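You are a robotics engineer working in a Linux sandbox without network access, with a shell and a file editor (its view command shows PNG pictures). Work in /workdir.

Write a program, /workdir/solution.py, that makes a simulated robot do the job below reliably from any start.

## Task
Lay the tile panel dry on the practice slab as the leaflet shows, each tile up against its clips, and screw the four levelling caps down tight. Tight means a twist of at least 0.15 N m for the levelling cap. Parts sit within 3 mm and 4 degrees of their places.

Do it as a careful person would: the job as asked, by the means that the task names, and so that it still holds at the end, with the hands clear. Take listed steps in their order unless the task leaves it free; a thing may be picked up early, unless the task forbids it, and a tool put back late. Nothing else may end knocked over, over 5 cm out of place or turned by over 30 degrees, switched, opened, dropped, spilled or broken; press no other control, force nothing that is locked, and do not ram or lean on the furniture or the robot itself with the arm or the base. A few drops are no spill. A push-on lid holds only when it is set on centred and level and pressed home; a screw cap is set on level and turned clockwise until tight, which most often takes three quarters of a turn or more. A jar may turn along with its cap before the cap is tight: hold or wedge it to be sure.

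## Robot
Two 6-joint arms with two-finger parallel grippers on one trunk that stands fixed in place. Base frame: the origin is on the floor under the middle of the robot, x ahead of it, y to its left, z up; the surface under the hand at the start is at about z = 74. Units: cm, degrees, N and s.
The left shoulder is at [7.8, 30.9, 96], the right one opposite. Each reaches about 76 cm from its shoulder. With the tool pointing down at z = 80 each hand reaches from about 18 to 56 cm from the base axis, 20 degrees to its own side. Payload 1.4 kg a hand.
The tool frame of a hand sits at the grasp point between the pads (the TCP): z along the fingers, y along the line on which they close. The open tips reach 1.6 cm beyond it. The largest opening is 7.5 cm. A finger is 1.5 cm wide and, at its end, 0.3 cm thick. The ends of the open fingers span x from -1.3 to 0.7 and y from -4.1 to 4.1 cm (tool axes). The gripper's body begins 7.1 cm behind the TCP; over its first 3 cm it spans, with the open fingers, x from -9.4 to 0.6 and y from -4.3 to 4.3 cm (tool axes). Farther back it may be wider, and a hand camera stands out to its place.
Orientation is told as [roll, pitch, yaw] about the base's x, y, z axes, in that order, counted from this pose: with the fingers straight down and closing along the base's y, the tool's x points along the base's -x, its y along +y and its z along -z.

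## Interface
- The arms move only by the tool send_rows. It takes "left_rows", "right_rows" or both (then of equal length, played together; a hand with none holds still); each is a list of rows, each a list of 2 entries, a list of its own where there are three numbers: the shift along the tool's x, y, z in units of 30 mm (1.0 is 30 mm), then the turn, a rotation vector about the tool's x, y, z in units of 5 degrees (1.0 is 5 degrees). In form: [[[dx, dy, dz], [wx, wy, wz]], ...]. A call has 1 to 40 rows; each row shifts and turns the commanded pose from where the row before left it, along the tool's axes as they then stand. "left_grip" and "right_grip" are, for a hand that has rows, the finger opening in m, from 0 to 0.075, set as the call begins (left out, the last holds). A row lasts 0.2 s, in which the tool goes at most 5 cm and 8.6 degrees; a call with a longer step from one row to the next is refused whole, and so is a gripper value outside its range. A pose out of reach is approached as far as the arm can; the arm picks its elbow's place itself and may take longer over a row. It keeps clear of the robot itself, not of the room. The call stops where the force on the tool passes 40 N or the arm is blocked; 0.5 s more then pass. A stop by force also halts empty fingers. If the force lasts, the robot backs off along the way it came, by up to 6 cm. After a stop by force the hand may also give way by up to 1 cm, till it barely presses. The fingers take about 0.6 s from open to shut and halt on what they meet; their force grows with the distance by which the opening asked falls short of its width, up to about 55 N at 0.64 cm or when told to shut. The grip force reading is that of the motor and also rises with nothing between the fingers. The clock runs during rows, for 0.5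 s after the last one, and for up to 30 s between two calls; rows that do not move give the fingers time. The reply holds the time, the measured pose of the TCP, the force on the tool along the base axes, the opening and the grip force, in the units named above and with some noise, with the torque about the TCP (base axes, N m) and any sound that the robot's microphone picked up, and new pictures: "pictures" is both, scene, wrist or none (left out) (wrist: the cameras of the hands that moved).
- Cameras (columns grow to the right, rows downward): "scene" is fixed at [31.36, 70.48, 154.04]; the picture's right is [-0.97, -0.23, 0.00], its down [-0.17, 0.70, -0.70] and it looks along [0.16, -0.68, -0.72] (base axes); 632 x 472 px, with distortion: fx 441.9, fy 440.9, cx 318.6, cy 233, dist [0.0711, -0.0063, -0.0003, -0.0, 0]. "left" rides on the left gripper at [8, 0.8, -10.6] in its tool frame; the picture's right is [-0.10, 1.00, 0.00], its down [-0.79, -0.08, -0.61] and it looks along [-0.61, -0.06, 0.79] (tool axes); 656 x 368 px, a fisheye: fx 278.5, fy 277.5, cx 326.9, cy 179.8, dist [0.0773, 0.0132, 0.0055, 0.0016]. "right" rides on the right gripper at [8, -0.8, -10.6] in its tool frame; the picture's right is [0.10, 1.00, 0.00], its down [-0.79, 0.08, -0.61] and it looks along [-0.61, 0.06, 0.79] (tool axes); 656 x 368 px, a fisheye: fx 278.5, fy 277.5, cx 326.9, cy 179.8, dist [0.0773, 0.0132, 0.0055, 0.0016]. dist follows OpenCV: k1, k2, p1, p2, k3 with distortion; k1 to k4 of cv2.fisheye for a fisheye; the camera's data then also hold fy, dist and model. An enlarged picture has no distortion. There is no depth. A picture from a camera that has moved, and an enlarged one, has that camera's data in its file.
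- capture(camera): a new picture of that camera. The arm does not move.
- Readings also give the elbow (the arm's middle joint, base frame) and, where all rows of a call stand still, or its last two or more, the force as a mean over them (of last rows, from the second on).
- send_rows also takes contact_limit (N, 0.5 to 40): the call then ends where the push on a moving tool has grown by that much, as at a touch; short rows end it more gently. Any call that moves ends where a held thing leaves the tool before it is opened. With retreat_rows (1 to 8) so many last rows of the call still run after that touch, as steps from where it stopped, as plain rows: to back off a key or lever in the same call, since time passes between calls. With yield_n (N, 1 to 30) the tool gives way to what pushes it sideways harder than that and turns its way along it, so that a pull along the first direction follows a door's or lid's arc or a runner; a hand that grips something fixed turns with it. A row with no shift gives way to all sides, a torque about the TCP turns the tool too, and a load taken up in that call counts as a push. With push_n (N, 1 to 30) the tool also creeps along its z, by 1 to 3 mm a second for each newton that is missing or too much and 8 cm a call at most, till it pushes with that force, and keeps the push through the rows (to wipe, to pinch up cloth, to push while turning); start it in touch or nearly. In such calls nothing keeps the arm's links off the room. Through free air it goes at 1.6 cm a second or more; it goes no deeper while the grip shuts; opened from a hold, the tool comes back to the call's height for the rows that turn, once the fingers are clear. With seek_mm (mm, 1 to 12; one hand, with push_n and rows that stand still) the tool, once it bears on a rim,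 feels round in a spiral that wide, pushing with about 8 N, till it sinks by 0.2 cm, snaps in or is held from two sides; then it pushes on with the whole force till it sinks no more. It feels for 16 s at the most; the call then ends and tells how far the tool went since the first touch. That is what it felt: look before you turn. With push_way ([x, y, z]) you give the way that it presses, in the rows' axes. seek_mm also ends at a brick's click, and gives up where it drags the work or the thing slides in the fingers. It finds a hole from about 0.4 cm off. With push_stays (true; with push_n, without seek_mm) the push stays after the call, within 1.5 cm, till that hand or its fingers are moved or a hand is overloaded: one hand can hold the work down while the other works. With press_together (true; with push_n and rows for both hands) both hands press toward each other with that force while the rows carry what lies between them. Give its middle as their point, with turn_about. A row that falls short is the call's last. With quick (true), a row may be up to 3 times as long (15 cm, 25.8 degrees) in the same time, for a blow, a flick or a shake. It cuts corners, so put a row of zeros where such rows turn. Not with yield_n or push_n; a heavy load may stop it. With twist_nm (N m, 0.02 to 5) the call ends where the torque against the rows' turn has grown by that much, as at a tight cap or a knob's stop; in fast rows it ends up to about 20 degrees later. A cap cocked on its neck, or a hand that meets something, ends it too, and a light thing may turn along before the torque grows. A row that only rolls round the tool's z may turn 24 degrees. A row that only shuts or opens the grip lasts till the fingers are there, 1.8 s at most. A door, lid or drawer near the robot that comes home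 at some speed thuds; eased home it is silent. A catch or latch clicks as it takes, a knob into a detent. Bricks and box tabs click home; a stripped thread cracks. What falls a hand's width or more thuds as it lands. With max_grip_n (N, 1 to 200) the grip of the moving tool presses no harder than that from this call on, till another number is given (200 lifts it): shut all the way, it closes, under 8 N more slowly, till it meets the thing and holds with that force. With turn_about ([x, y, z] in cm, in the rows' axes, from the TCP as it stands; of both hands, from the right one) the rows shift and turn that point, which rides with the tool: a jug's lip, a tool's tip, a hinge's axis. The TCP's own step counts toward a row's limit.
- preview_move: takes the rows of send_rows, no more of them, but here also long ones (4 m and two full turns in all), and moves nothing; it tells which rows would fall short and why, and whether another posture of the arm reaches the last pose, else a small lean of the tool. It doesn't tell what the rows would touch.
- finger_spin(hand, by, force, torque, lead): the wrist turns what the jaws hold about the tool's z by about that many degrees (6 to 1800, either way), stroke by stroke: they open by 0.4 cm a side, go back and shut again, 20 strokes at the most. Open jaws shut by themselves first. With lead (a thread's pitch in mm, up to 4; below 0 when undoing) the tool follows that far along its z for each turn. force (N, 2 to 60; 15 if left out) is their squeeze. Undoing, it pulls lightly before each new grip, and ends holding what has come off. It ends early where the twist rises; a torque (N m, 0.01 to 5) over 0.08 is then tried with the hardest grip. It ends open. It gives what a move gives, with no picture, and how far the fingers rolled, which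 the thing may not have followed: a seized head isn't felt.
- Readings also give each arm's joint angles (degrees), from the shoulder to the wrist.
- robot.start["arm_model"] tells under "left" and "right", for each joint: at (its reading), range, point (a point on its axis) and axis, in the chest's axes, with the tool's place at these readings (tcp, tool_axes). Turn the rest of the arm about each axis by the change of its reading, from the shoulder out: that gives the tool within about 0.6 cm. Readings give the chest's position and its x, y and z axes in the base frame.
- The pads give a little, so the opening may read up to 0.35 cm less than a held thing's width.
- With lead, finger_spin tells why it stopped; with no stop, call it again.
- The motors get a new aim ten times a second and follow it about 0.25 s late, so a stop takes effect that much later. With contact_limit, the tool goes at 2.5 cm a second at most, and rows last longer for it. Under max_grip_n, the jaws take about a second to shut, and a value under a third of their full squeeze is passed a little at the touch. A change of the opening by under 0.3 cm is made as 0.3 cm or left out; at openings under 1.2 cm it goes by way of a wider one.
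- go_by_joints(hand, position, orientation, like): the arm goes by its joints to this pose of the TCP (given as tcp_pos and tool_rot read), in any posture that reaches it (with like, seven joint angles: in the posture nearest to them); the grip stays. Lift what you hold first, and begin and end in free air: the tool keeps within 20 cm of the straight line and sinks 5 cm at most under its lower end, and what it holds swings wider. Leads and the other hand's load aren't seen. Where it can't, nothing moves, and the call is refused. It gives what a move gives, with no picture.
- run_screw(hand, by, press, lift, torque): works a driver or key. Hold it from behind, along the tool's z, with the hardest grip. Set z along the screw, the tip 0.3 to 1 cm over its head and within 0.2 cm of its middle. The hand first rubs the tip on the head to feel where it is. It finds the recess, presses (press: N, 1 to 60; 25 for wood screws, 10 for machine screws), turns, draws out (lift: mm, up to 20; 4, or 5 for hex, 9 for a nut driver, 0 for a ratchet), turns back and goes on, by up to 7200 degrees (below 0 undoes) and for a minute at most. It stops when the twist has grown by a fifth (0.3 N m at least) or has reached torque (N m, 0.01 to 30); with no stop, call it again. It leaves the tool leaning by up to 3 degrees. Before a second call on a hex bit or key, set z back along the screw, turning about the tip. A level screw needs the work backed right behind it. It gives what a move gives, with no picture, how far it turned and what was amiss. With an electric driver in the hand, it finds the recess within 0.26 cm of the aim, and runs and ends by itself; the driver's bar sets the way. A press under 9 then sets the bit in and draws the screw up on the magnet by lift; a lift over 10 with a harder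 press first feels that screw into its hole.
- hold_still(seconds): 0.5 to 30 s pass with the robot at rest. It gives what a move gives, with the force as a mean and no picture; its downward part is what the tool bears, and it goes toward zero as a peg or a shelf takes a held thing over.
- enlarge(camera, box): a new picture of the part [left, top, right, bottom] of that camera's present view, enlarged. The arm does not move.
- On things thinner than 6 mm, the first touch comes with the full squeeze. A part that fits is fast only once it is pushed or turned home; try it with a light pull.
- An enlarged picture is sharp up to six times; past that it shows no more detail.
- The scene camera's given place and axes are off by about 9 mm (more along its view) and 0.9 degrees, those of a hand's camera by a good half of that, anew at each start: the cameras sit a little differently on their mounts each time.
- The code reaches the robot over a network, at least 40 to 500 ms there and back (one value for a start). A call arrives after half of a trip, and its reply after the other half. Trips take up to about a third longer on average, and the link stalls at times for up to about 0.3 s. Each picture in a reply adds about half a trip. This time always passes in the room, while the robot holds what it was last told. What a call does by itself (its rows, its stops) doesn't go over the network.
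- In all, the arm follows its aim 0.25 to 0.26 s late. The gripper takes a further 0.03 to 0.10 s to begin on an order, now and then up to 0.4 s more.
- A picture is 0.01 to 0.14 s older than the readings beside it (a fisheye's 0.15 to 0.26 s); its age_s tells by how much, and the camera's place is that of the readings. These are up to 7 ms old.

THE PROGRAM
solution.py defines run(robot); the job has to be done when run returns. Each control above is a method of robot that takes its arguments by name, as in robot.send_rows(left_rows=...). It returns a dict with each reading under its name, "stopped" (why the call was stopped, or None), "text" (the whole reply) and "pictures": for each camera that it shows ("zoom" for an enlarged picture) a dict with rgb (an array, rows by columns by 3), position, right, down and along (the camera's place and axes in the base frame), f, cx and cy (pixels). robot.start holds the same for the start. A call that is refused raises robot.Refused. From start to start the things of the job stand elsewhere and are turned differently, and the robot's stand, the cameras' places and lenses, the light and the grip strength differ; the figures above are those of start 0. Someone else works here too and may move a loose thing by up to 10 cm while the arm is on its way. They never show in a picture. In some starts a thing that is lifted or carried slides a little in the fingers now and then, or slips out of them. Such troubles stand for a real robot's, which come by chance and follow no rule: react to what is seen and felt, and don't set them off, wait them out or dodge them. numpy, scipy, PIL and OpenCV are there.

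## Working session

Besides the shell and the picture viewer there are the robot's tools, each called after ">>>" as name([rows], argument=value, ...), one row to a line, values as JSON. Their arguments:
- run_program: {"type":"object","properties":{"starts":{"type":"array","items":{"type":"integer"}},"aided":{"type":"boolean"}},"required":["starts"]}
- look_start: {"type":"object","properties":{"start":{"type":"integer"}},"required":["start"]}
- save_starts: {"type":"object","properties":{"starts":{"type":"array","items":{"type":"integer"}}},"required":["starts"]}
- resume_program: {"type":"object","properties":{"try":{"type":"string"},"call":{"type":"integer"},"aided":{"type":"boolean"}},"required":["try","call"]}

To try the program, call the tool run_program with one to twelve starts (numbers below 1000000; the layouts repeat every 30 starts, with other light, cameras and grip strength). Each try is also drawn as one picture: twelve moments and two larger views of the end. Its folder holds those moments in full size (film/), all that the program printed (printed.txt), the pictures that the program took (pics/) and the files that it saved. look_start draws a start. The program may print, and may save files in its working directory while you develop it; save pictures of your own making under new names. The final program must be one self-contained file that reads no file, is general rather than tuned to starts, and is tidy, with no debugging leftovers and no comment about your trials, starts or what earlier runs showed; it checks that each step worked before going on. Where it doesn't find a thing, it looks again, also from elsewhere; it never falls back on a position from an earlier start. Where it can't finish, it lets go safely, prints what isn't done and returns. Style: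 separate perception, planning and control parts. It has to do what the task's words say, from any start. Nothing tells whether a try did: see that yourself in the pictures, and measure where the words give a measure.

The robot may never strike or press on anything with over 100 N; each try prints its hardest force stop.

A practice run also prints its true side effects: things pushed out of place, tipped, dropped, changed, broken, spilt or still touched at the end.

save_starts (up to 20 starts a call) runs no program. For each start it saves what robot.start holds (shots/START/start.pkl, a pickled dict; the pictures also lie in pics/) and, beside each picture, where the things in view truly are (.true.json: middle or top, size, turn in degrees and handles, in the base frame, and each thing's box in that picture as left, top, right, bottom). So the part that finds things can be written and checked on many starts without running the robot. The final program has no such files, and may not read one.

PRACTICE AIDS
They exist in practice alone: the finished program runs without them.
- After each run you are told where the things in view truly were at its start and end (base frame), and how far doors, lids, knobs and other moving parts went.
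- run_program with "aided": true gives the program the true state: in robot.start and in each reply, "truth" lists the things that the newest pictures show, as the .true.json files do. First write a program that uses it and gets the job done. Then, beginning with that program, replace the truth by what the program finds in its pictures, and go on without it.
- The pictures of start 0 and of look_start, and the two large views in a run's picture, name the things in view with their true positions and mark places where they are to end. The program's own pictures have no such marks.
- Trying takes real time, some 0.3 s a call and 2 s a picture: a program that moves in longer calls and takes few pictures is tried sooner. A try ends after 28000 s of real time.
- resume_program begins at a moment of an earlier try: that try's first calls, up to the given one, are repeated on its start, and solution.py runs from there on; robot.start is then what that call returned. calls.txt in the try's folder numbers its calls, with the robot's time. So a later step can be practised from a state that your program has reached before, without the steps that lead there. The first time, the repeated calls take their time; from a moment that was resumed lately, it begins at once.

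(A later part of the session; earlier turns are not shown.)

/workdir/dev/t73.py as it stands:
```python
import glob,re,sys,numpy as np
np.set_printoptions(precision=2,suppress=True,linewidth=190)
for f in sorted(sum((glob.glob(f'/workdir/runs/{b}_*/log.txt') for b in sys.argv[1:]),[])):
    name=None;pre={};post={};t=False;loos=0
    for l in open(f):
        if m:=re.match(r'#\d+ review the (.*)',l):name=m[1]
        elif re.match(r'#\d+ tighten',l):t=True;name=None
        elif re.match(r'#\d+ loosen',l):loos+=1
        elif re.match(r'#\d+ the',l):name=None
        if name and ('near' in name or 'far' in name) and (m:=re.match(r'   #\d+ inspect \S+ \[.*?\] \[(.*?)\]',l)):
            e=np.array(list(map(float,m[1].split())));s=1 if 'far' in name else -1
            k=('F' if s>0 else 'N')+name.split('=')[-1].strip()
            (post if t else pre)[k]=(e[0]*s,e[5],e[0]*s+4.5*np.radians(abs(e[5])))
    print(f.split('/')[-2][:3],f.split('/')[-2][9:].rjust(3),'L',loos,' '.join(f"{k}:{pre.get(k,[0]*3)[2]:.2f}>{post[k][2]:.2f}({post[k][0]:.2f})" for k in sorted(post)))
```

>>> run_program(starts=[122,126,130,132,135,143,146,120,134,131,141,128])

```text
start 122: the program ran to its end; ended at 2010 s after 924 calls; force stops 0; side effects: none; picture: runs/020_start122/film.png
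truly, at the start (base frame, cm): black brick tile middle [42.2, -37.2, 75.7], turned -2.0 degrees; white brick tile middle [44.3, 26.0, 75.7], turned 0.0 degrees; white brick tile middle [57.0, 34.0, 75.7], turned 2.0 degrees; white brick tile middle [37.6, -47.6, 75.7], turned 131.0 degrees; green brick tile middle [44.3, 34.0, 75.7], turned 0.0 degrees; green brick tile middle [44.3, 18.0, 75.7], turned 2.0 degrees; white brick tile middle [57.0, 18.0, 75.7], turned -2.0 degrees; green brick tile middle [57.0, 26.0, 75.7], turned 0.0 degrees; green brick tile middle [42.2, -29.2, 75.7], turned 2.0 degrees; levelling clip middle [52.3, -27.3, 76.8], turned 84.0 degrees; levelling clip middle [52.4, -34.3, 76.8], turned 0.0 degrees; levelling clip middle [52.4, -40.1, 76.8], turned 0.0 degrees; levelling clip middle [49.5, -46.1, 76.8], turned -180.0 degrees; edge trim middle [58.2, -34.7, 75.9], turned -166.0 degrees; edge trim middle [64.9, -37.2, 75.9], turned 0.0 degrees; levelling cap middle [67.0, 35.0, 76.9], turned -90.0 degrees
truly, at the end (base frame, cm): black brick tile middle [55.0, -6.0, 76.7], turned 90.0 degrees; white brick tile middle [60.4, -6.1, 76.7], turned -90.0 degrees; white brick tile middle [54.9, 4.4, 76.7], turned -89.0 degrees; white brick tile middle [55.0, -16.3, 76.7], turned -90.0 degrees; green brick tile middle [49.6, 4.4, 76.7], turned -90.0 degrees; green brick tile middle [49.6, -16.3, 76.7], turned 91.0 degrees; white brick tile middle [49.6, -6.0, 76.7], turned -90.0 degrees; green brick tile middle [60.4, 4.3, 76.7], turned -90.0 degrees; green brick tile middle [60.3, -16.5, 76.7], turned 89.0 degrees; levelling clip middle [57.7, -11.2, 77.5], turned 87.0 degrees; edge trim middle [55.1, 10.0, 76.5], turned -90.0 degrees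; edge trim middle [55.1, -22.0, 76.5], turned 90.0 degrees; levelling cap middle [52.3, -11.2, 78.9], turned -118.0 degrees; levelling cap middle [57.7, -11.2, 78.9], turned -89.0 degrees; levelling cap middle [57.7, -0.8, 78.9], turned -120.0 degrees; levelling cap middle [52.3, -0.8, 78.9], turned -141.0 degrees
The panel is laid and its caps are tight.
END #924 t 2010 real 2360 cpu 112

start 126: the program ran to its end; ended at 2345 s after 1129 calls; force stops 0; side effects: none; picture: runs/020_start126/film.png
truly, at the start (base frame, cm): black brick tile middle [44.3, -28.0, 75.7], turned -2.0 degrees; white brick tile middle [44.3, 36.0, 75.7], turned 0.0 degrees; white brick tile middle [57.0, 44.0, 75.7], turned 2.0 degrees; white brick tile middle [39.5, -39.7, 75.7], turned -122.0 degrees; green brick tile middle [44.3, 44.0, 75.7], turned 0.0 degrees; green brick tile middle [39.1, 26.2, 75.7], turned -93.0 degrees; white brick tile middle [57.0, 28.0, 75.7], turned -2.0 degrees; green brick tile middle [57.0, 36.0, 75.7], turned 0.0 degrees; green brick tile middle [44.3, -20.0, 75.7], turned 2.0 degrees; levelling clip middle [54.5, -19.3, 76.8], turned 0.0 degrees; levelling clip middle [54.5, -25.1, 76.8], turned 0.0 degrees; levelling clip middle [54.5, -30.9, 76.8], turned 0.0 degrees; levelling clip middle [54.5, -36.7, 76.8], turned 0.0 degrees; edge trim middle [61.5, -28.0, 75.9], turned 0.0 degrees; edge trim middle [62.0, -44.2, 74.5], turned 90.0 degrees; levelling cap middle [67.0, 45.0, 76.9], turned -90.0 degrees
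truly, at the end (base frame, cm): 
The panel is laid and its caps are tight.
END #1129 t 2345 real 2709 cpu 145

start 130: the program ran to its end; ended at 2139 s after 951 calls; force stops 0; side effects: none; picture: runs/020_start130/film.png
truly, at the start (base frame, cm): black brick tile middle [42.3, -37.8, 75.7], turned -1.0 degrees; white brick tile middle [44.3, 26.0, 75.7], turned 0.0 degrees; white brick tile middle [57.0, 34.0, 75.7], turned 2.0 degrees; white brick tile middle [40.1, -47.5, 75.7], turned -125.0 degrees; green brick tile middle [44.3, 34.0, 75.7], turned 0.0 degrees; green brick tile middle [44.3, 18.0, 75.7], turned 2.0 degrees; white brick tile middle [57.0, 18.0, 75.7], turned -2.0 degrees; green brick tile middle [57.0, 26.0, 75.7], turned 0.0 degrees; green brick tile middle [42.1, -29.8, 75.7], turned 3.0 degrees; levelling clip middle [53.4, -29.8, 76.8], turned -151.0 degrees; levelling clip middle [52.4, -34.7, 76.8], turned 1.0 degrees; levelling clip middle [52.5, -40.5, 76.8], turned 1.0 degrees; levelling clip middle [53.6, -49.0, 76.8], turned -177.0 degrees; edge trim middle [60.9, -42.7, 75.9], turned -171.0 degrees; edge trim middle [65.0, -37.4, 75.9], turned 1.0 degrees; levelling cap middle [67.0, 35.0, 76.9], turned -90.0 degrees
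truly, at the end (base frame, cm): black brick tile middle [55.0, -6.0, 76.7], turned 90.0 degrees; white brick tile middle [55.0, 4.4, 76.7], turned -90.0 degrees; white brick tile middle [49.6, -6.0, 76.7], turned -90.0 degrees; white brick tile middle [55.0, -16.4, 76.7], turned 91.0 degrees; green brick tile middle [49.7, 4.4, 76.7], turned -91.0 degrees; green brick tile middle [49.6, -16.4, 76.7], turned 92.0 degrees; white brick tile middle [60.4, -6.1, 76.7], turned -90.0 degrees; green brick tile middle [60.5, 4.3, 76.7], turned -91.0 degrees; green brick tile middle [60.3, -16.4, 76.7], turned -90.0 degrees; edge trim middle [55.1, 10.0, 76.5], turned -90.0 degrees; edge trim middle [55.1, -22.0, 76.5], turned 90.0 degrees; levelling cap middle [57.7, -0.8, 78.9], turned -166.0 degrees; levelling cap middle [57.7, -11.2, 78.9], turned 2.0 degrees; levelling cap middle [52.3, -11.2, 78.9], turned -119.0 degrees; levelling cap middle [52.3, -0.8, 78.9], turned 94.0 degrees; clip board middle [52.0, -37.6, 74.6], turned -89.0 degrees
The panel is laid and its caps are tight.
END #951 t 2139 real 2482 cpu 132

start 132: the program ran to its end; ended at 2046 s after 1024 calls; force stops 0; side effects: none; picture: runs/020_start132/film.png
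truly, at the start (base frame, cm): black brick tile middle [40.4, -23.5, 75.7], turned -174.0 degrees; white brick tile middle [44.3, 41.0, 75.7], turned 0.0 degrees; white brick tile middle [57.0, 49.0, 75.7], turned 2.0 degrees; white brick tile middle [43.1, -30.9, 75.7], turned -5.0 degrees; green brick tile middle [44.3, 49.0, 75.7], turned 0.0 degrees; green brick tile middle [44.3, 33.0, 75.7], turned 2.0 degrees; white brick tile middle [57.0, 33.0, 75.7], turned -2.0 degrees; green brick tile middle [57.0, 41.0, 75.7], turned 0.0 degrees; green brick tile middle [44.0, -14.9, 75.7], turned -1.0 degrees; levelling clip middle [54.2, -14.8, 76.8], turned -3.0 degrees; levelling clip middle [53.9, -20.5, 76.8], turned -3.0 degrees; levelling clip middle [53.6, -26.3, 76.8], turned -3.0 degrees; levelling clip middle [53.3, -32.1, 76.8], turned -3.0 degrees; edge trim middle [60.7, -23.8, 75.9], turned -3.0 degrees; edge trim middle [64.5, -22.5, 75.9], turned 177.0 degrees; levelling cap middle [67.0, 50.0, 76.9], turned -90.0 degrees
truly, at the end (base frame, cm): black brick tile middle [55.0, 9.0, 76.7], turned -90.0 degrees; white brick tile middle [54.9, 19.4, 76.7], turned 91.0 degrees; white brick tile middle [60.4, 9.0, 76.7], turned -90.0 degrees; white brick tile middle [55.0, -1.4, 76.7], turned 90.0 degrees; green brick tile middle [60.4, 19.4, 76.7], turned -91.0 degrees; green brick tile middle [49.7, 19.4, 76.7], turned -90.0 degrees; white brick tile middle [49.6, 9.0, 76.7], turned -90.0 degrees; green brick tile middle [49.7, -1.4, 76.7], turned -89.0 degrees; green brick tile middle [60.4, -1.4, 76.7], turned 90.0 degrees; edge trim middle [55.1, 25.0, 76.5], turned 90.0 degrees; edge trim middle [55.1, -6.9, 76.5], turned 90.0 degrees; levelling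 cap middle [57.7, 3.8, 78.9], turned -111.0 degrees; levelling cap middle [57.7, 14.2, 78.9], turned -123.0 degrees; levelling cap middle [52.3, 14.2, 78.9], turned -153.0 degrees; levelling cap middle [52.3, 3.8, 78.9], turned 12.0 degrees; tile board middle [54.0, 41.0, 74.6], turned -90.0 degrees
The panel is laid and its caps are tight.
END #1024 t 2046 real 2420 cpu 122

start 135: the program ran to its end; ended at 2353 s after 1011 calls; force stops 0; side effects: none; picture: runs/020_start135/film.png
truly, at the start (base frame, cm): black brick tile middle [42.4, -27.3, 75.7], turned -4.0 degrees; white brick tile middle [44.3, 36.0, 75.7], turned 0.0 degrees; white brick tile middle [57.0, 44.0, 75.7], turned 2.0 degrees; white brick tile middle [37.8, -37.8, 75.7], turned 83.0 degrees; green brick tile middle [44.3, 44.0, 75.7], turned 0.0 degrees; green brick tile middle [44.3, 28.0, 75.7], turned 2.0 degrees; white brick tile middle [57.0, 28.0, 75.7], turned -2.0 degrees; green brick tile middle [57.0, 36.0, 75.7], turned 0.0 degrees; green brick tile middle [42.7, -19.3, 75.7], turned 0.0 degrees; levelling clip middle [53.0, -19.1, 76.8], turned -2.0 degrees; levelling clip middle [54.4, -25.3, 76.8], turned 164.0 degrees; levelling clip middle [52.5, -30.6, 76.8], turned -2.0 degrees; levelling clip middle [54.7, -37.5, 76.8], turned -114.0 degrees; edge trim middle [59.6, -28.0, 75.9], turned -2.0 degrees; edge trim middle [65.1, -28.3, 75.9], turned -2.0 degrees; levelling cap middle [67.0, 45.0, 76.9], turned -90.0 degrees
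truly, at the end (base frame, cm): black brick tile middle [55.0, 4.0, 76.7], turned 90.0 degrees; white brick tile middle [54.9, 14.4, 76.7], turned -89.0 degrees; white brick tile middle [60.4, 4.0, 76.7], turned -90.0 degrees; white brick tile middle [55.1, -6.4, 76.7], turned -89.0 degrees; green brick tile middle [60.3, 14.4, 76.7], turned -89.0 degrees; green brick tile middle [49.7, 14.4, 76.7], turned -91.0 degrees; white brick tile middle [49.6, 4.0, 76.7], turned -90.0 degrees; green brick tile middle [49.7, -6.4, 76.7], turned -90.0 degrees; green brick tile middle [60.4, -6.4, 76.7], turned 89.0 degrees; edge trim middle [55.1, 20.0, 76.5], turned 90.0 degrees; edge trim middle [54.9, -12.0, 76.5], turned -90.0 degrees; levelling cap middle [52.3, 9.2, 78.9], turned -119.0 degrees; levelling cap middle [57.7, -1.2, 78.9], turned -94.0 degrees; levelling cap middle [57.7, 9.2, 78.9], turned -108.0 degrees; levelling cap middle [52.3, -1.2, 78.9], turned 154.0 degrees; tile board middle [54.0, 36.0, 74.6], turned -90.0 degrees
The panel is laid and its caps are tight.
END #1011 t 2353 real 2631 cpu 128

start 143: the program ran to its end; ended at 2172 s after 935 calls; force stops 0; side effects: none; picture: runs/020_start143/film.png
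truly, at the start (base frame, cm): black brick tile middle [42.7, -28.7, 75.7], turned 1.0 degrees; white brick tile middle [44.3, 36.0, 75.7], turned 0.0 degrees; white brick tile middle [57.0, 44.0, 75.7], turned 2.0 degrees; white brick tile middle [43.1, -36.7, 75.7], turned 1.0 degrees; green brick tile middle [42.2, 43.3, 75.7], turned 175.0 degrees; green brick tile middle [44.3, 28.0, 75.7], turned 2.0 degrees; white brick tile middle [57.0, 28.0, 75.7], turned -2.0 degrees; green brick tile middle [57.0, 36.0, 75.7], turned 0.0 degrees; green brick tile middle [42.4, -20.7, 75.7], turned 5.0 degrees; levelling clip middle [52.5, -19.5, 76.8], turned 3.0 degrees; levelling clip middle [52.8, -25.3, 76.8], turned 3.0 degrees; levelling clip middle [51.3, -33.8, 76.8], turned 96.0 degrees; levelling clip middle [52.1, -39.4, 76.8], turned -90.0 degrees; edge trim middle [58.8, -34.8, 75.9], turned -176.0 degrees; edge trim middle [63.2, -24.4, 75.9], turned 173.0 degrees; levelling cap middle [67.0, 45.0, 76.9], turned -90.0 degrees
truly, at the end (base frame, cm): black brick tile middle [55.0, 4.0, 76.7], turned 90.0 degrees; white brick tile middle [55.0, 14.4, 76.7], turned 90.0 degrees; white brick tile middle [60.4, 4.0, 76.7], turned -90.0 degrees; white brick tile middle [55.0, -6.4, 76.7], turned 90.0 degrees; green brick tile middle [60.4, 14.4, 76.7], turned -90.0 degrees; green brick tile middle [49.8, 14.4, 76.7], turned -91.0 degrees; white brick tile middle [49.6, 4.0, 76.7], turned -90.0 degrees; green brick tile middle [49.6, -6.4, 76.7], turned -89.0 degrees; green brick tile middle [60.3, -6.5, 76.7], turned 90.0 degrees; edge trim middle [55.1, 20.0, 76.5], turned -90.0 degrees; edge trim middle [55.1, -12.0, 76.5], turned 90.0 degrees; levelling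 cap middle [52.3, -1.2, 78.9], turned -130.0 degrees; levelling cap middle [57.7, 9.2, 78.9], turned -100.0 degrees; levelling cap middle [52.3, 9.2, 78.9], turned -107.0 degrees; levelling cap middle [57.7, -1.2, 78.9], turned -91.0 degrees; tile board middle [54.0, 36.0, 74.6], turned -90.0 degrees
The panel is laid and its caps are tight.
END #935 t 2171 real 2464 cpu 115

start 146: the program ran to its end; ended at 2255 s after 919 calls; force stops 0; side effects: none; picture: runs/020_start146/film.png
truly, at the start (base frame, cm): black brick tile middle [44.3, -38.0, 75.7], turned -2.0 degrees; white brick tile middle [44.3, 26.0, 75.7], turned 0.0 degrees; white brick tile middle [57.0, 34.0, 75.7], turned 2.0 degrees; white brick tile middle [41.2, -50.2, 75.5], turned -9.0 degrees; green brick tile middle [44.3, 34.0, 75.7], turned 0.0 degrees; green brick tile middle [41.3, 17.8, 75.7], turned -1.0 degrees; white brick tile middle [57.0, 18.0, 75.7], turned -2.0 degrees; green brick tile middle [57.0, 26.0, 75.7], turned 0.0 degrees; green brick tile middle [44.3, -30.0, 75.7], turned 2.0 degrees; levelling clip middle [54.5, -29.3, 76.8], turned 0.0 degrees; levelling clip middle [53.0, -38.4, 76.8], turned 62.0 degrees; levelling clip middle [56.9, -44.1, 76.8], turned 176.0 degrees; levelling clip middle [55.3, -51.0, 76.1], turned 0.0 degrees; edge trim middle [61.5, -38.0, 75.9], turned 0.0 degrees; edge trim middle [67.0, -38.0, 75.9], turned 0.0 degrees; levelling cap middle [67.0, 35.0, 76.9], turned -90.0 degrees
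truly, at the end (base frame, cm): black brick tile middle [55.0, -6.0, 76.7], turned 90.0 degrees; white brick tile middle [55.0, 4.4, 76.7], turned -90.0 degrees; white brick tile middle [60.4, -6.0, 76.7], turned -90.0 degrees; white brick tile middle [55.0, -16.4, 76.7], turned 90.0 degrees; green brick tile middle [49.7, 4.4, 76.7], turned -91.0 degrees; green brick tile middle [60.5, 4.3, 76.7], turned -91.0 degrees; white brick tile middle [49.6, -6.0, 76.7], turned -90.0 degrees; green brick tile middle [49.6, -16.4, 76.7], turned -89.0 degrees; green brick tile middle [60.3, -16.5, 76.7], turned -91.0 degrees; edge trim middle [55.1, 10.0, 76.5], turned 90.0 degrees; edge trim middle [55.1, -22.0, 76.5], turned 90.0 degrees; levelling cap middle [52.3, -0.8, 78.9], turned -126.0 degrees; levelling cap middle [57.6, -0.8, 78.9], turned -116.0 degrees; levelling cap middle [52.3, -11.2, 78.9], turned -170.0 degrees; levelling cap middle [57.7, -11.2, 78.9], turned -72.0 degrees; clip board middle [54.0, -38.0, 74.6], turned -90.0 degrees
The panel is laid and its caps are tight.
END #919 t 2254 real 2514 cpu 109

start 120: the program ran to its end; ended at 2096 s after 979 calls; force stops 0; side effects: none; picture: runs/020_start120/film.png
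truly, at the start (base frame, cm): black brick tile middle [42.3, -33.3, 75.7], turned -1.0 degrees; white brick tile middle [44.3, 30.4, 75.7], turned -1.0 degrees; white brick tile middle [57.1, 38.3, 75.7], turned 1.0 degrees; white brick tile middle [39.3, -42.2, 75.7], turned -36.0 degrees; green brick tile middle [44.4, 38.4, 75.7], turned -1.0 degrees; green brick tile middle [38.7, 19.8, 75.7], turned -86.0 degrees; white brick tile middle [56.9, 22.3, 75.7], turned -3.0 degrees; green brick tile middle [57.0, 30.3, 75.7], turned -1.0 degrees; green brick tile middle [42.1, -25.3, 75.7], turned 3.0 degrees; levelling clip middle [52.3, -24.4, 76.8], turned 1.0 degrees; levelling clip middle [52.4, -30.2, 76.8], turned 1.0 degrees; levelling clip middle [52.5, -35.9, 76.8], turned 1.0 degrees; levelling clip middle [50.8, -44.4, 76.8], turned 74.0 degrees; edge trim middle [61.7, -43.9, 75.9], turned -173.0 degrees; edge trim middle [65.0, -32.8, 75.9], turned 1.0 degrees; levelling cap middle [67.1, 39.1, 76.9], turned -91.0 degrees
truly, at the end (base frame, cm): black brick tile middle [55.0, -1.0, 76.7], turned 90.0 degrees; white brick tile middle [60.4, -1.0, 76.7], turned -90.0 degrees; white brick tile middle [54.9, 9.4, 76.7], turned -88.0 degrees; white brick tile middle [55.0, -11.3, 76.7], turned 91.0 degrees; green brick tile middle [60.4, 9.4, 76.7], turned -91.0 degrees; green brick tile middle [49.7, -11.4, 76.7], turned -88.0 degrees; white brick tile middle [49.6, -1.0, 76.7], turned -89.0 degrees; green brick tile middle [49.7, 9.5, 76.7], turned -90.0 degrees; green brick tile middle [60.3, -11.5, 76.7], turned 89.0 degrees; edge trim middle [55.1, 15.0, 76.5], turned 90.0 degrees; edge trim middle [55.1, -17.0, 76.5], turned -90.0 degrees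; levelling cap middle [52.3, 4.2, 78.9], turned -123.0 degrees; levelling cap middle [57.7, -6.2, 78.9], turned -92.0 degrees; levelling cap middle [52.3, -6.2, 78.9], turned -117.0 degrees; levelling cap middle [57.7, 4.2, 78.9], turned -29.0 degrees; clip board middle [52.0, -33.1, 74.6], turned -89.0 degrees
The panel is laid and its caps are tight.
END #979 t 2096 real 2450 cpu 118

start 134: the program ran to its end; ended at 2101 s after 872 calls; force stops 0; side effects: none; picture: runs/020_start134/film.png
truly, at the start (base frame, cm): black brick tile middle [29.9, -43.8, 75.7], turned 3.0 degrees; white brick tile middle [36.1, 20.6, 75.7], turned -1.0 degrees; white brick tile middle [48.9, 28.5, 75.7], turned 1.0 degrees; white brick tile middle [34.1, -54.5, 75.7], turned -164.0 degrees; green brick tile middle [36.2, 28.6, 75.7], turned -1.0 degrees; green brick tile middle [36.1, 12.6, 75.7], turned 1.0 degrees; white brick tile middle [48.8, 12.5, 75.7], turned -3.0 degrees; green brick tile middle [48.8, 20.5, 75.7], turned -1.0 degrees; green brick tile middle [29.9, -33.8, 75.7], turned 167.0 degrees; levelling clip middle [39.9, -33.3, 76.8], turned 149.0 degrees; levelling clip middle [40.9, -39.3, 76.8], turned 25.0 degrees; levelling clip middle [38.3, -46.6, 76.8], turned 80.0 degrees; levelling clip middle [45.0, -56.2, 76.3], turned -90.0 degrees; edge trim middle [50.1, -43.5, 75.9], turned 0.0 degrees; edge trim middle [57.2, -51.5, 75.9], turned 6.0 degrees; levelling cap middle [58.9, 29.4, 76.9], turned -91.0 degrees
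truly, at the end (base frame, cm): black brick tile middle [45.0, -10.9, 76.7], turned 90.0 degrees; white brick tile middle [45.0, -0.6, 76.7], turned -90.0 degrees; white brick tile middle [39.6, -10.9, 76.7], turned -90.0 degrees; white brick tile middle [45.0, -21.3, 76.7], turned -90.0 degrees; green brick tile middle [39.7, -0.6, 76.7], turned -90.0 degrees; green brick tile middle [50.4, -0.5, 76.7], turned 91.0 degrees; white brick tile middle [50.4, -11.0, 76.7], turned 90.0 degrees; green brick tile middle [39.7, -21.4, 76.7], turned -89.0 degrees; green brick tile middle [50.3, -21.4, 76.7], turned -91.0 degrees; edge trim middle [45.1, 5.0, 76.5], turned 90.0 degrees; edge trim middle [45.1, -27.0, 76.5], turned 90.0 degrees; levelling cap middle [47.7, -5.8, 78.9], turned -130.0 degrees; levelling cap middle [42.3, -5.8, 78.9], turned -120.0 degrees; levelling cap middle [42.3, -16.1, 78.9], turned 58.0 degrees; levelling cap middle [47.7, -16.2, 78.9], turned -151.0 degrees; clip board middle [42.6, -43.5, 74.6], turned -90.0 degrees
The panel is laid and its caps are tight.
END #872 t 2101 real 2316 cpu 107

start 131: the program ran to its end; ended at 1775 s after 846 calls; force stops 0; side effects: none; picture: runs/020_start131/film.png
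truly, at the start (base frame, cm): black brick tile middle [32.3, -27.7, 75.7], turned -6.0 degrees; white brick tile middle [34.3, 36.0, 75.7], turned 0.0 degrees; white brick tile middle [47.0, 44.0, 75.7], turned 2.0 degrees; white brick tile middle [30.0, -38.8, 75.7], turned -104.0 degrees; green brick tile middle [34.3, 44.0, 75.7], turned 0.0 degrees; green brick tile middle [26.4, 24.6, 75.3], turned -92.0 degrees; white brick tile middle [47.0, 28.0, 75.7], turned -2.0 degrees; green brick tile middle [47.0, 36.0, 75.7], turned 0.0 degrees; green brick tile middle [32.9, -19.8, 75.7], turned -2.0 degrees; levelling clip middle [43.1, -19.8, 76.8], turned -4.0 degrees; levelling clip middle [41.4, -24.7, 76.8], turned -93.0 degrees; levelling clip middle [42.3, -31.4, 76.8], turned -4.0 degrees; levelling clip middle [40.0, -39.7, 76.8], turned -149.0 degrees; edge trim middle [49.5, -29.0, 75.9], turned -4.0 degrees; edge trim middle [54.9, -29.4, 75.9], turned -4.0 degrees; levelling cap middle [57.0, 45.0, 76.9], turned -90.0 degrees
truly, at the end (base frame, cm): black brick tile middle [45.0, 4.0, 76.7], turned 90.0 degrees; white brick tile middle [45.0, -6.3, 76.7], turned -90.0 degrees; white brick tile middle [45.0, 14.4, 76.7], turned -89.0 degrees; white brick tile middle [39.6, 4.1, 76.7], turned 90.0 degrees; green brick tile middle [39.7, 14.4, 76.7], turned -91.0 degrees; green brick tile middle [39.7, -6.4, 76.7], turned -89.0 degrees; white brick tile middle [50.4, 4.0, 76.7], turned -90.0 degrees; green brick tile middle [50.3, 14.4, 76.7], turned 91.0 degrees; green brick tile middle [50.2, -6.5, 76.7], turned 89.0 degrees; levelling clip middle [42.3, -1.2, 77.5], turned 88.0 degrees; levelling clip middle [42.3, 9.2, 77.5], turned -92.0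 degrees; edge trim middle [45.1, 19.9, 76.5], turned -90.0 degrees; edge trim middle [45.1, -12.0, 76.5], turned 90.0 degrees; levelling cap middle [42.3, 9.2, 78.9], turned -49.0 degrees; levelling cap middle [47.7, 9.2, 78.9], turned 55.0 degrees; levelling cap middle [47.7, -1.2, 78.9], turned -138.0 degrees
The panel is laid and its caps are tight.
END #846 t 1775 real 2085 cpu 116

start 141: the program ran to its end; ended at 2089 s after 895 calls; force stops 0; side effects: none; picture: runs/020_start141/film.png
truly, at the start (base frame, cm): black brick tile middle [37.9, -22.6, 75.7], turned -1.0 degrees; white brick tile middle [40.1, 39.9, 75.7], turned 1.0 degrees; white brick tile middle [52.5, 48.3, 75.7], turned 3.0 degrees; white brick tile middle [33.3, -29.3, 75.7], turned -177.0 degrees; green brick tile middle [39.8, 47.9, 75.7], turned 1.0 degrees; green brick tile middle [40.3, 31.9, 75.7], turned 3.0 degrees; white brick tile middle [53.0, 32.3, 75.7], turned -1.0 degrees; green brick tile middle [52.8, 40.3, 75.7], turned 1.0 degrees; green brick tile middle [34.1, -14.4, 75.7], turned 2.0 degrees; levelling clip middle [48.0, -13.7, 76.8], turned 1.0 degrees; levelling clip middle [48.1, -19.5, 76.8], turned 1.0 degrees; levelling clip middle [48.2, -25.3, 76.8], turned 1.0 degrees; levelling clip middle [52.0, -33.6, 76.8], turned -160.0 degrees; edge trim middle [55.1, -22.3, 75.9], turned 1.0 degrees; edge trim middle [60.6, -22.2, 75.9], turned 1.0 degrees; levelling cap middle [62.5, 49.5, 76.9], turned -89.0 degrees
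truly, at the end (base frame, cm): black brick tile middle [50.0, 9.0, 76.7], turned 90.0 degrees; white brick tile middle [50.0, -1.4, 76.7], turned -90.0 degrees; white brick tile middle [49.9, 19.4, 76.7], turned -89.0 degrees; white brick tile middle [44.6, 9.0, 76.7], turned -90.0 degrees; green brick tile middle [55.4, -1.4, 76.7], turned -89.0 degrees; green brick tile middle [44.7, -1.4, 76.7], turned -88.0 degrees; white brick tile middle [55.3, 9.0, 76.7], turned -90.0 degrees; green brick tile middle [55.4, 19.4, 76.7], turned -89.0 degrees; green brick tile middle [44.6, 19.4, 76.7], turned -90.0 degrees; edge trim middle [50.1, 25.0, 76.5], turned -90.0 degrees; edge trim middle [50.1, -7.0, 76.5], turned -90.0 degrees; levelling cap middle [47.3, 3.8, 78.9], turned -128.0 degrees; levelling cap middle [52.7, 14.2, 78.9], turned -105.0 degrees; levelling cap middle [52.7, 3.8, 78.9], turned -119.0 degrees; levelling cap middle [47.3, 14.2, 78.9], turned -102.0 degrees; tile board middle [49.8, 40.2, 74.6], turned -89.0 degrees
The panel is laid and its caps are tight.
END #895 t 2089 real 2359 cpu 125

start 128: the program ran to its end; ended at 2189 s after 954 calls; force stops 0; side effects: none; picture: runs/020_start128/film.png
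truly, at the start (base frame, cm): black brick tile middle [37.6, -42.4, 75.7], turned -4.0 degrees; white brick tile middle [39.3, 21.0, 75.7], turned 0.0 degrees; white brick tile middle [52.0, 29.0, 75.7], turned 2.0 degrees; white brick tile middle [37.3, -50.4, 75.7], turned -4.0 degrees; green brick tile middle [39.3, 29.0, 75.7], turned 0.0 degrees; green brick tile middle [32.7, 12.0, 75.7], turned 88.0 degrees; white brick tile middle [52.0, 13.0, 75.7], turned -2.0 degrees; green brick tile middle [52.0, 21.0, 75.7], turned 0.0 degrees; green brick tile middle [37.9, -34.5, 75.7], turned 0.0 degrees; levelling clip middle [48.7, -33.0, 76.8], turned -56.0 degrees; levelling clip middle [47.9, -39.9, 76.8], turned -2.0 degrees; levelling clip middle [49.8, -45.7, 76.8], turned 52.0 degrees; levelling clip middle [48.1, -53.7, 76.8], turned -141.0 degrees; edge trim middle [54.8, -43.0, 75.9], turned -2.0 degrees; edge trim middle [61.0, -45.1, 75.9], turned -170.0 degrees; levelling cap middle [62.0, 30.0, 76.9], turned -90.0 degrees
truly, at the end (base frame, cm): black brick tile middle [50.0, -11.0, 76.7], turned 90.0 degrees; white brick tile middle [55.4, -11.0, 76.7], turned -90.0 degrees; white brick tile middle [44.6, -11.0, 76.7], turned -89.0 degrees; white brick tile middle [50.1, -0.6, 76.7], turned 90.0 degrees; green brick tile middle [44.7, -21.4, 76.7], turned -89.0 degrees; green brick tile middle [55.4, -0.6, 76.7], turned 91.0 degrees; white brick tile middle [50.0, -21.4, 76.7], turned 91.0 degrees; green brick tile middle [44.7, -0.6, 76.7], turned -91.0 degrees; green brick tile middle [55.3, -21.4, 76.7], turned -90.0 degrees; levelling clip middle [47.3, -16.2, 77.5], turned 88.0 degrees; edge trim middle [50.1, 5.0, 76.5], turned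 90.0 degrees; edge trim middle [50.1, -27.0, 76.5], turned -90.0 degrees; levelling cap middle [52.7, -5.8, 78.9], turned -98.0 degrees; levelling cap middle [47.3, -16.2, 78.9], turned -97.0 degrees; levelling cap middle [52.7, -16.2, 78.9], turned 178.0 degrees; levelling cap middle [47.3, -5.8, 78.9], turned -148.0 degrees
The panel is laid and its caps are tight.
END #954 t 2188 real 2440 cpu 121
```

View /workdir/runs/020_start126/film.png

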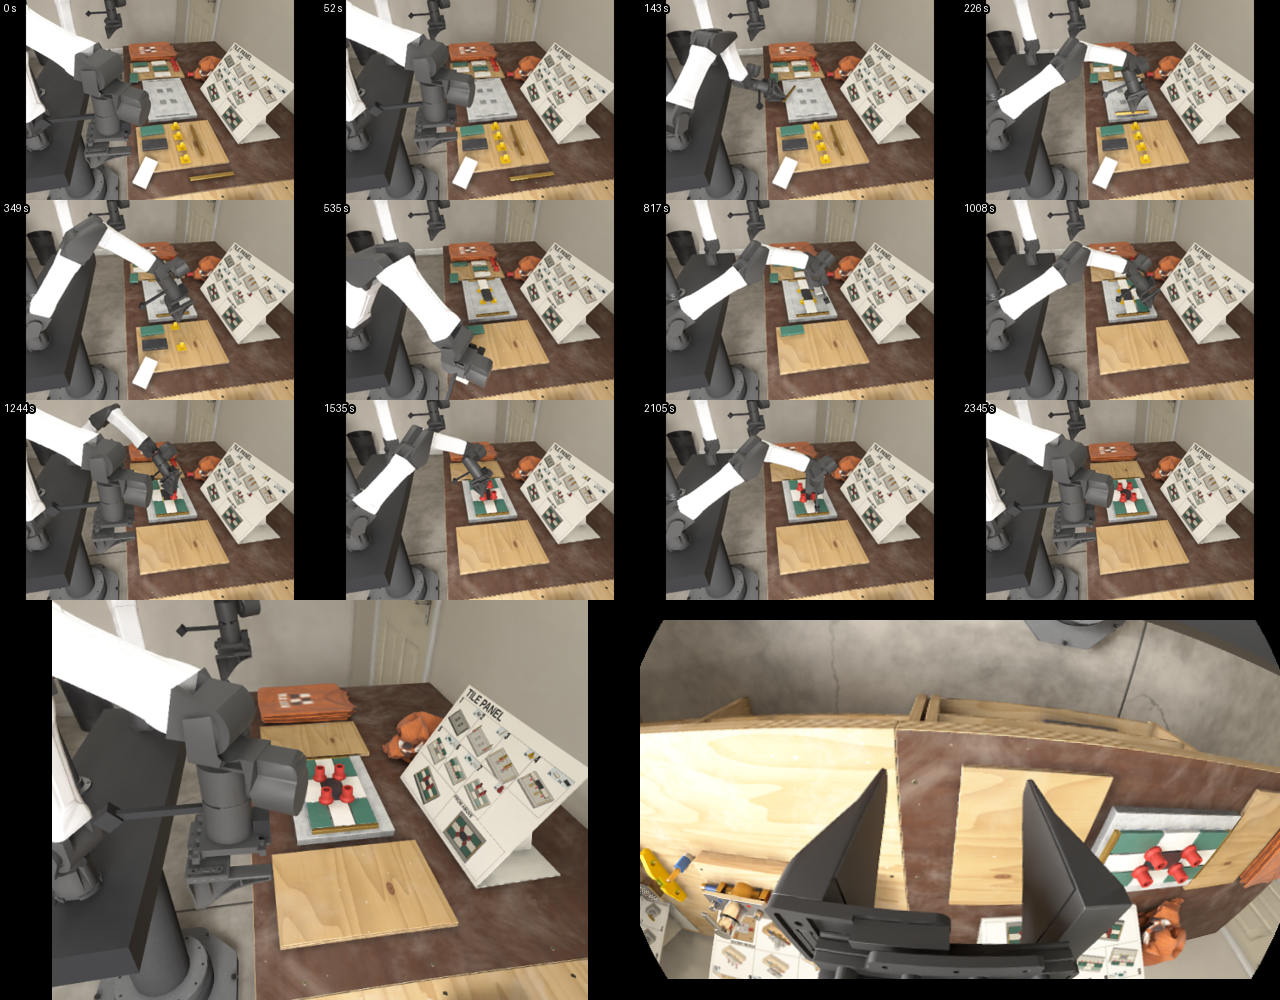

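```bash
cd /workdir/runs; ls 020_start126/film; tail -30 020_start126/log.txt | cut -c1-200; tail -8 020_start126/calls.txt | cut -c1-250; python3 ../dev/t73.py 020; grep -c "STOPPED" 020_*/log.txt; grep "STOPPED\|NOT SEATED\|no pick\|no part\|looking for" 020_*/log.txt | cut -c1-220
```

```text
00_0s.png
01_52s.png
02_143s.png
03_226s.png
04_349s.png
05_535s.png
06_817s.png
07_1008s.png
08_1244s.png
09_1535s.png
10_2105s.png
11_2345s.png
   #1070 h 0.05 twist 0.21 Mz 0.34 w 2.53 [-0.08  0.04 -0.03 -0.34  0.41  1.17]
#1072 STOPPED in screw: out of reach
   #1077 inspect None [0.93] [-0.05  0.02  0.03 -0.04 -0.07 -0.04] sd [0.06 0.03 0.03 0.24 0.26 1.51] True True
-- #1077 t 2261 real 2638 cpu 141
#1077 tighten the cap at x = 3, y = -5: right 100 [ 2.6 -5.7  4. ] yaw80 t46 r0 cost 2.1 h 0.03
   #1084 h 0.03 twist 0.08 met after 0.1 stopped in row 3 (right hand): the torque grew by the amount
   #1087 h 0.03 twist 0.21 met after 3.2 stopped in row 10 (right hand): the torque grew by the amoun
   #1093 inspect None [0.93] [-0.11 -0.12  0.07 -0.01 -0.21  1.12] sd [0.06 0.06 0.04 0.51 0.51 4.41] True True
-- #1093 t 2287 real 2664 cpu 142
#1093 review the edge trim at y = -16
   #1096 inspect -80 [1.] [-0.01  0.1   0.04  0.04 -0.25 -0.05] sd [0.01 0.02 0.04 0.28 0.16 0.1 ] True True
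   #1099 inspect 0 [1.   0.88] [-0.03 -0.03  0.08  0.27 -0.23 -0.28] sd [0.02 0.01 0.03 0.33 0.22 0.06] True True
#1099 review the green tile in the far row at y = -10
   #1102 inspect -80 [0.93] [ 0.01  0.04  0.08  0.07 -0.1  -0.19] sd [0.02 0.05 0.04 0.22 0.25 0.22] True True
#1102 review the green tile in the near row at y = -10
   #1105 inspect -80 [0.97] [-0.06  0.06  0.08  0.08  0.02 -0.02] sd [0.01 0.02 0.04 0.22 0.27 0.12] True True
#1105 review the white tile in the far row at y = 0
   #1108 inspect -80 [0.88] [ 0.04  0.02  0.04  0.04 -0.01  0.19] sd [0.04 0.07 0.04 0.27 0.28 0.46] True True
#1108 review the white tile in the near row at y = 0
   #1111 inspect -80 [0.96] [-0.13  0.03  0.03  0.12 -0.02  0.61] sd [0.02 0.04 0.04 0.22 0.25 0.22] True True
#1111 review the green tile in the far row at y = 10
   #1116 inspect -80 [0.65] [ 0.08 -0.05  0.04  0.04 -0.07  0.45] sd [0.03 0.04 0.04 0.2  0.24 0.21] True True
   #1119 inspect 0 [0.65 0.99] [ 0.03  0.03  0.07  0.13 -0.04  0.55] sd [0.03 0.01 0.03 0.2  0.22 0.23] True True
#1119 review the green tile in the near row at y = 10
   #1122 inspect -80 [0.98] [ 0.04  0.07  0.06  0.08 -0.05 -1.02] sd [0.01 0.03 0.05 0.26 0.28 0.13] True True
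#1122 review the edge trim at y = 16
   #1125 inspect -80 [0.78] [ 0.06  0.04 -0.05  0.02  0.13 -0.25] sd [0.01 0.01 0.04 0.28 0.22 0.12] True True
   #1128 inspect 0 [0.78 0.89] [ 0.06  0.02 -0.03  0.05  0.01 -0.32] sd [0.02 0.01 0.04 0.33 0.23 0.06] True True
The panel is laid and its caps are tight.
END #1129 t 2345 real 2709 cpu 145
1122 2332.8 s enlarge
1123 2335.0 s send_rows
1124 2335.8 s send_rows
1125 2336.1 s enlarge
1126 2340.2 s send_rows
1127 2341.1 s send_rows
1128 2341.3 s enlarge
1129 2345.0 s send_rows
020 120 L 0 F-10:0.00>0.07(-0.01) F0:0.13>0.05(0.03) F10:0.12>0.12(0.08) N-10:0.06>0.12(-0.01) N0:0.01>0.17(0.12) N10:-0.06>-0.01(-0.03)
020 122 L 0 F-10:0.11>0.07(-0.05) F0:0.10>0.08(0.08) F10:0.07>0.11(0.07) N-10:0.02>0.23(0.15) N0:0.06>0.17(0.17) N10:0.11>0.18(0.17)
020 126 L 0 F-10:0.05>0.02(0.01) F0:0.06>0.05(0.04) F10:-0.01>0.07(0.03) N-10:-0.03>0.06(0.06) N0:0.03>0.18(0.13) N10:0.03>0.04(-0.04)
020 128 L 1 F-10:0.07>0.02(-0.01) F0:0.12>0.07(0.07) F10:0.12>0.08(0.03) N-10:0.03>0.06(0.01) N0:0.01>0.17(0.15) N10:0.02>0.05(-0.01)
020 130 L 0 F-10:0.04>0.04(0.01) F0:0.02>0.08(0.07) F10:0.12>0.26(0.22) N-10:-0.01>0.28(0.15) N0:-0.01>0.11(0.10) N10:-0.05>0.11(0.08)
020 131 L 0 F-10:-0.00>-0.00(-0.08) F0:0.13>0.08(0.07) F10:-0.02>0.10(0.01) N-10:0.05>0.15(0.05) N0:-0.00>0.12(0.11) N10:0.00>0.03(-0.01)
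020 132 L 0 F-10:0.01>0.07(0.03) F0:-0.04>0.09(0.07) F10:0.10>0.15(0.10) N-10:0.08>0.04(-0.04) N0:0.09>0.08(0.08) N10:-0.01>0.02(0.01)
020 134 L 0 F-10:0.07>0.05(-0.06) F0:0.09>0.12(0.10) F10:-0.06>0.14(0.04) N-10:0.05>0.09(0.03) N0:0.06>0.12(0.12) N10:-0.01>0.07(0.05)
020 135 L 0 F-10:-0.01>0.09(0.04) F0:-0.10>0.10(0.05) F10:-0.05>0.06(0.01) N-10:0.12>0.04(0.02) N0:-0.03>0.17(0.13) N10:-0.01>-0.00(-0.06)
020 141 L 0 F-10:0.12>0.11(0.05) F0:-0.04>0.03(0.03) F10:0.09>0.14(0.08) N-10:0.02>0.14(0.02) N0:0.03>0.10(0.08) N10:0.01>0.05(0.04)
020 143 L 0 F-10:-0.04>-0.00(-0.04) F0:0.01>0.05(0.03) F10:0.07>0.09(0.08) N-10:0.09>0.16(0.08) N0:-0.00>-0.11(-0.11) N10:-0.05>0.02(-0.09)
020 146 L 0 F-10:0.03>0.06(0.01) F0:0.04>0.07(0.06) F10:0.09>0.20(0.14) N-10:0.00>0.16(0.06) N0:0.06>0.14(0.13) N10:-0.02>0.01(-0.03)
020_start120/log.txt:0
020_start122/log.txt:1
020_start126/log.txt:1
020_start128/log.txt:0
020_start130/log.txt:0
020_start131/log.txt:5
020_start132/log.txt:0
020_start134/log.txt:2
020_start135/log.txt:0
020_start141/log.txt:2
020_start143/log.txt:0
020_start146/log.txt:0
020_start120/log.txt:#433 no pick for the white tile in the near row at y = 0 [ 3.66 20.77 -1.5 ] 2.3061142651885005
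020_start120/log.txt:#453 no pick for the white tile in the near row at y = 0 [ 3.66 20.77 -1.5 ] 2.3061142651885005
020_start120/log.txt:#453 looking for white tile [ 3.66 20.77 -1.5 ]
020_start122/log.txt:#375 STOPPED in serve: stopped in row 6 (left hand): the held thing left the tool; the commanded pose is now the measured one
020_start122/log.txt:#378 looking for green tile [-9.49 40.24  2.88]
020_start126/log.txt:#1072 STOPPED in screw: out of reach
020_start130/log.txt:#99 the edge trim at y = -16: no pick after the approach False
020_start130/log.txt:#99 looking for edge trim [ 10.07 -31.41  -0.32]
020_start131/log.txt:#471 STOPPED in serve: out of reach
020_start131/log.txt:#476 STOPPED in serve: out of reach
020_start131/log.txt:#481 STOPPED in serve: out of reach
020_start131/log.txt:#486 STOPPED in serve: out of reach
020_start131/log.txt:#491 STOPPED in serve: out of reach
020_start132/log.txt:#235 NOT SEATED the clip at x = -3, y = -5 False
020_start134/log.txt:#53 STOPPED in serve: stopped in row 6 (right hand): the held thing left the tool; the commanded pose is now the measured one
020_start134/log.txt:#56 looking for edge trim [  8.34 -21.41   2.68]
020_start134/log.txt:#556 STOPPED in serve: out of reach
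020_start135/log.txt:#161 looking for levelling clip [ -1.98 -23.14   0.63]
020_start135/log.txt:#179 looking for levelling clip [  1.21 -21.46  -0.89]
020_start141/log.txt:#149 looking for black tile [  6.29 -19.72   0.17]
020_start141/log.txt:#230 the clip at x = -3, y = -5: no pick after the approach False
020_start141/log.txt:#230 looking for levelling clip [ -1.8  -34.39   0.61]
020_start141/log.txt:#339 STOPPED in serve: out of reach
020_start141/log.txt:#392 STOPPED in serve: stopped in row 6 (left hand): the held thing left the tool; the commanded pose is now the measured one
020_start141/log.txt:#395 looking for white tile [ 6.31 16.77  3.49]
```

```bash
cd /workdir/runs; grep -n -B14 -A6 "#471 STOPPED" 020_start131/log.txt | cut -c1-200; grep -A32 "#476 STOPPED" 020_start131/log.txt | cut -c1-200; cd ../dev; cat tx.py | head -20
```

```text
247-   hover [ 0.09  0.09  0.14 -1.56  0.03 -0.04]
248-   level 1.0 rise 0.11 [ 0.08  0.01  0.08 -0.31  0.22  0.13]
249-   level -0.2 rise 0.08 [ 0.08 -0.1   0.07  0.04 -0.02  0.08]
250-   slide [ 0.  -0.8 -1.2] miss [ 0.05 -0.1   0.07] [ 0.29 -0.12 -0.05]
251-   slide [ 0.  -0.8 -1.2] miss [ 0.07 -0.13  0.04] [ 0.04 -0.06 -0.03]
252-   #449 grip True  [-0.19 -0.01  0.    0.29  1.52  0.43] True
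253-   seen [ 0.04 -0.25  0.07  1.59  0.28 -0.46]
254-   #455 inspect None [0.88] [-0.71 -0.16  0.19  1.63  0.3  -0.23] sd [0.01 0.03 0.08 0.41 0.74 0.12] False True
255-  #455 push 0.73 ('left', '[-9.8  9.4  1.9] yaw-0 t27 r0', np.float64(0.7))
256-   at 0 [-0.09 -0.01 -0.02  0.23  0.19 -0.14]
257-   pushed 1.0 [-0.08 -0.01 -0.05 -0.02  0.04  0.08]
258-   #466 inspect None [0.74] [-0.06 -0.03  0.09 -0.23 -0.4  -0.13] sd [0.05 0.01 0.04 0.33 0.23 0.4 ] True True
259-   #469 inspect -80 [0.83 0.94] [ 0.07 -0.05  0.06 -0.26 -0.19 -0.09] sd [0.01 0.02 0.03 0.23 0.26 0.11] True True
260--- #469 t 782 real 978 cpu 88
261:#471 STOPPED in serve: out of reach
262--- #474 t 789 real 981 cpu 88
263-#476 STOPPED in serve: out of reach
264--- #479 t 796 real 985 cpu 89
265-#481 STOPPED in serve: out of reach
266--- #484 t 802 real 989 cpu 89
267-#486 STOPPED in serve: out of reach
#476 STOPPED in serve: out of reach
-- #479 t 796 real 985 cpu 89
#481 STOPPED in serve: out of reach
-- #484 t 802 real 989 cpu 89
#486 STOPPED in serve: out of reach
-- #489 t 809 real 993 cpu 89
#491 STOPPED in serve: out of reach
-- #494 t 815 real 996 cpu 89
   #497 hover credit 0.77 [-18.68  20.51  -0.77] True
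#497 the green tile in the near row at y = -10: left [-19.   23.3   0.5] yaw-92 t-16 r20 cost 3.6 lean 20
   at 0 [ 0.17 -0.15  0.06 -0.25 -0.1  -0.11]
   width 4.95 5.0
   #502 grip True  [-0.1  -0.05 -0.07 -0.33 -0.04  0.96] True
   #505 grip True  [-0.02  0.01 -0.01  0.03 -0.47 -0.03] True
  #505 put True [-6.5 -7.6  2.3] yaw-89 t-15 r14 1.7 [-0.  0.  0.]
   hover [ 0.06 -0.63  0.   -1.04 -0.69 -0.53]
   level 1.0 rise 0.03 [-0.09  0.02  0.01 -0.16  0.04 -0.15]
   level -0.2 rise 0.40 [ 0.25 -0.28  0.31 -0.84 -0.5   0.15]
   slide [-0.   0.  -1.2] miss [ 0.22 -0.13  0.17] [-0.44 -0.34  0.19]
   slide [-0.   0.  -1.2] miss [ 0.24 -0.11  0.17] [-0.39 -0.42  0.2 ]
   #511 grip True  [ 0.    0.02 -0.03 -0.1  -0.29 -0.1 ] True
   seen [ 0.34 -0.09  0.24 -0.72 -0.62  0.25]
   #517 inspect None [0.99] [-0.37 -0.15  0.04 -0.04  0.77 -0.32] sd [0.03 0.03 0.11 0.71 1.67 0.18] False True
  #517 push 0.39 ('left', '[-9.4 -9.4  1.9] yaw-0 t27 r0', np.float64(0.7))
   at 0 [ 0.09 -0.07  0.15 -0.31 -0.17  0.15]
   pushed 1.0 [-0.06  0.23 -0.05  0.59  0.33  0.15]
   #528 inspect None [0.69] [-0.52 -0.14  0.41  0.2   0.53  0.33] sd [0.23 0.04 0.16 0.46 0.55 0.6 ] False False
   #533 inspect -80 [0.71 0.99] [ 0.05 -0.04  0.05  0.06 -0.37  0.16] sd [0.01 0.02 0.03 0.25 0.27 0.11] True True
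-- #533 t 872 real 1056 cpu 95
   #538 hover credit 0.94 [11.9  29.07  0.82] True
#538 the cap at x = 3, y = -5: left [11.5 29.1  2.2] yaw2 t30 r0 cost 0.2 lean 0
   at 0 [ 0.01 -0.01  0.15 -0.15  0.05  0.18]
   width 2.57 2.6
exec(open('/workdir/dev/lib.py').read())
run,a,b=sys.argv[1],int(sys.argv[2]),int(sys.argv[3])
for e in records(run):
    if e[0]=='refused':
        if a<=n<=b:print('REFUSED',e[1] if 'position' in e[1] else '',e[2][:200])
    elif e[0]!='note':
        n=e[2]['_n']
        if a<=n<=b:
            k=dict(e[1]);h=k.pop('hand',None) or k.pop('camera',None) or ('left' if 'left_rows' in k else 'right');rows=k.pop(h+'_rows',[]);k.pop('like',0);k.pop('position',0);k.pop('orientation',0);r=e[2]
            print(n,e[0][:4],h,len(rows),{x:round(y,3) if isinstance(y,float) else y for x,y in k.items()},'t',r.get('time'),'q',np.delete(r.get(h+'_joint angles',[0]*7),2),'F',r.get(h+'_contact_force'),'M',r.get(h+'_moment'),'w',r.get(h+'_grip_width'),(r['text'].split('\n')[0][:260] if r['stopped'] or 'reach' in r['text'] else ''))
```

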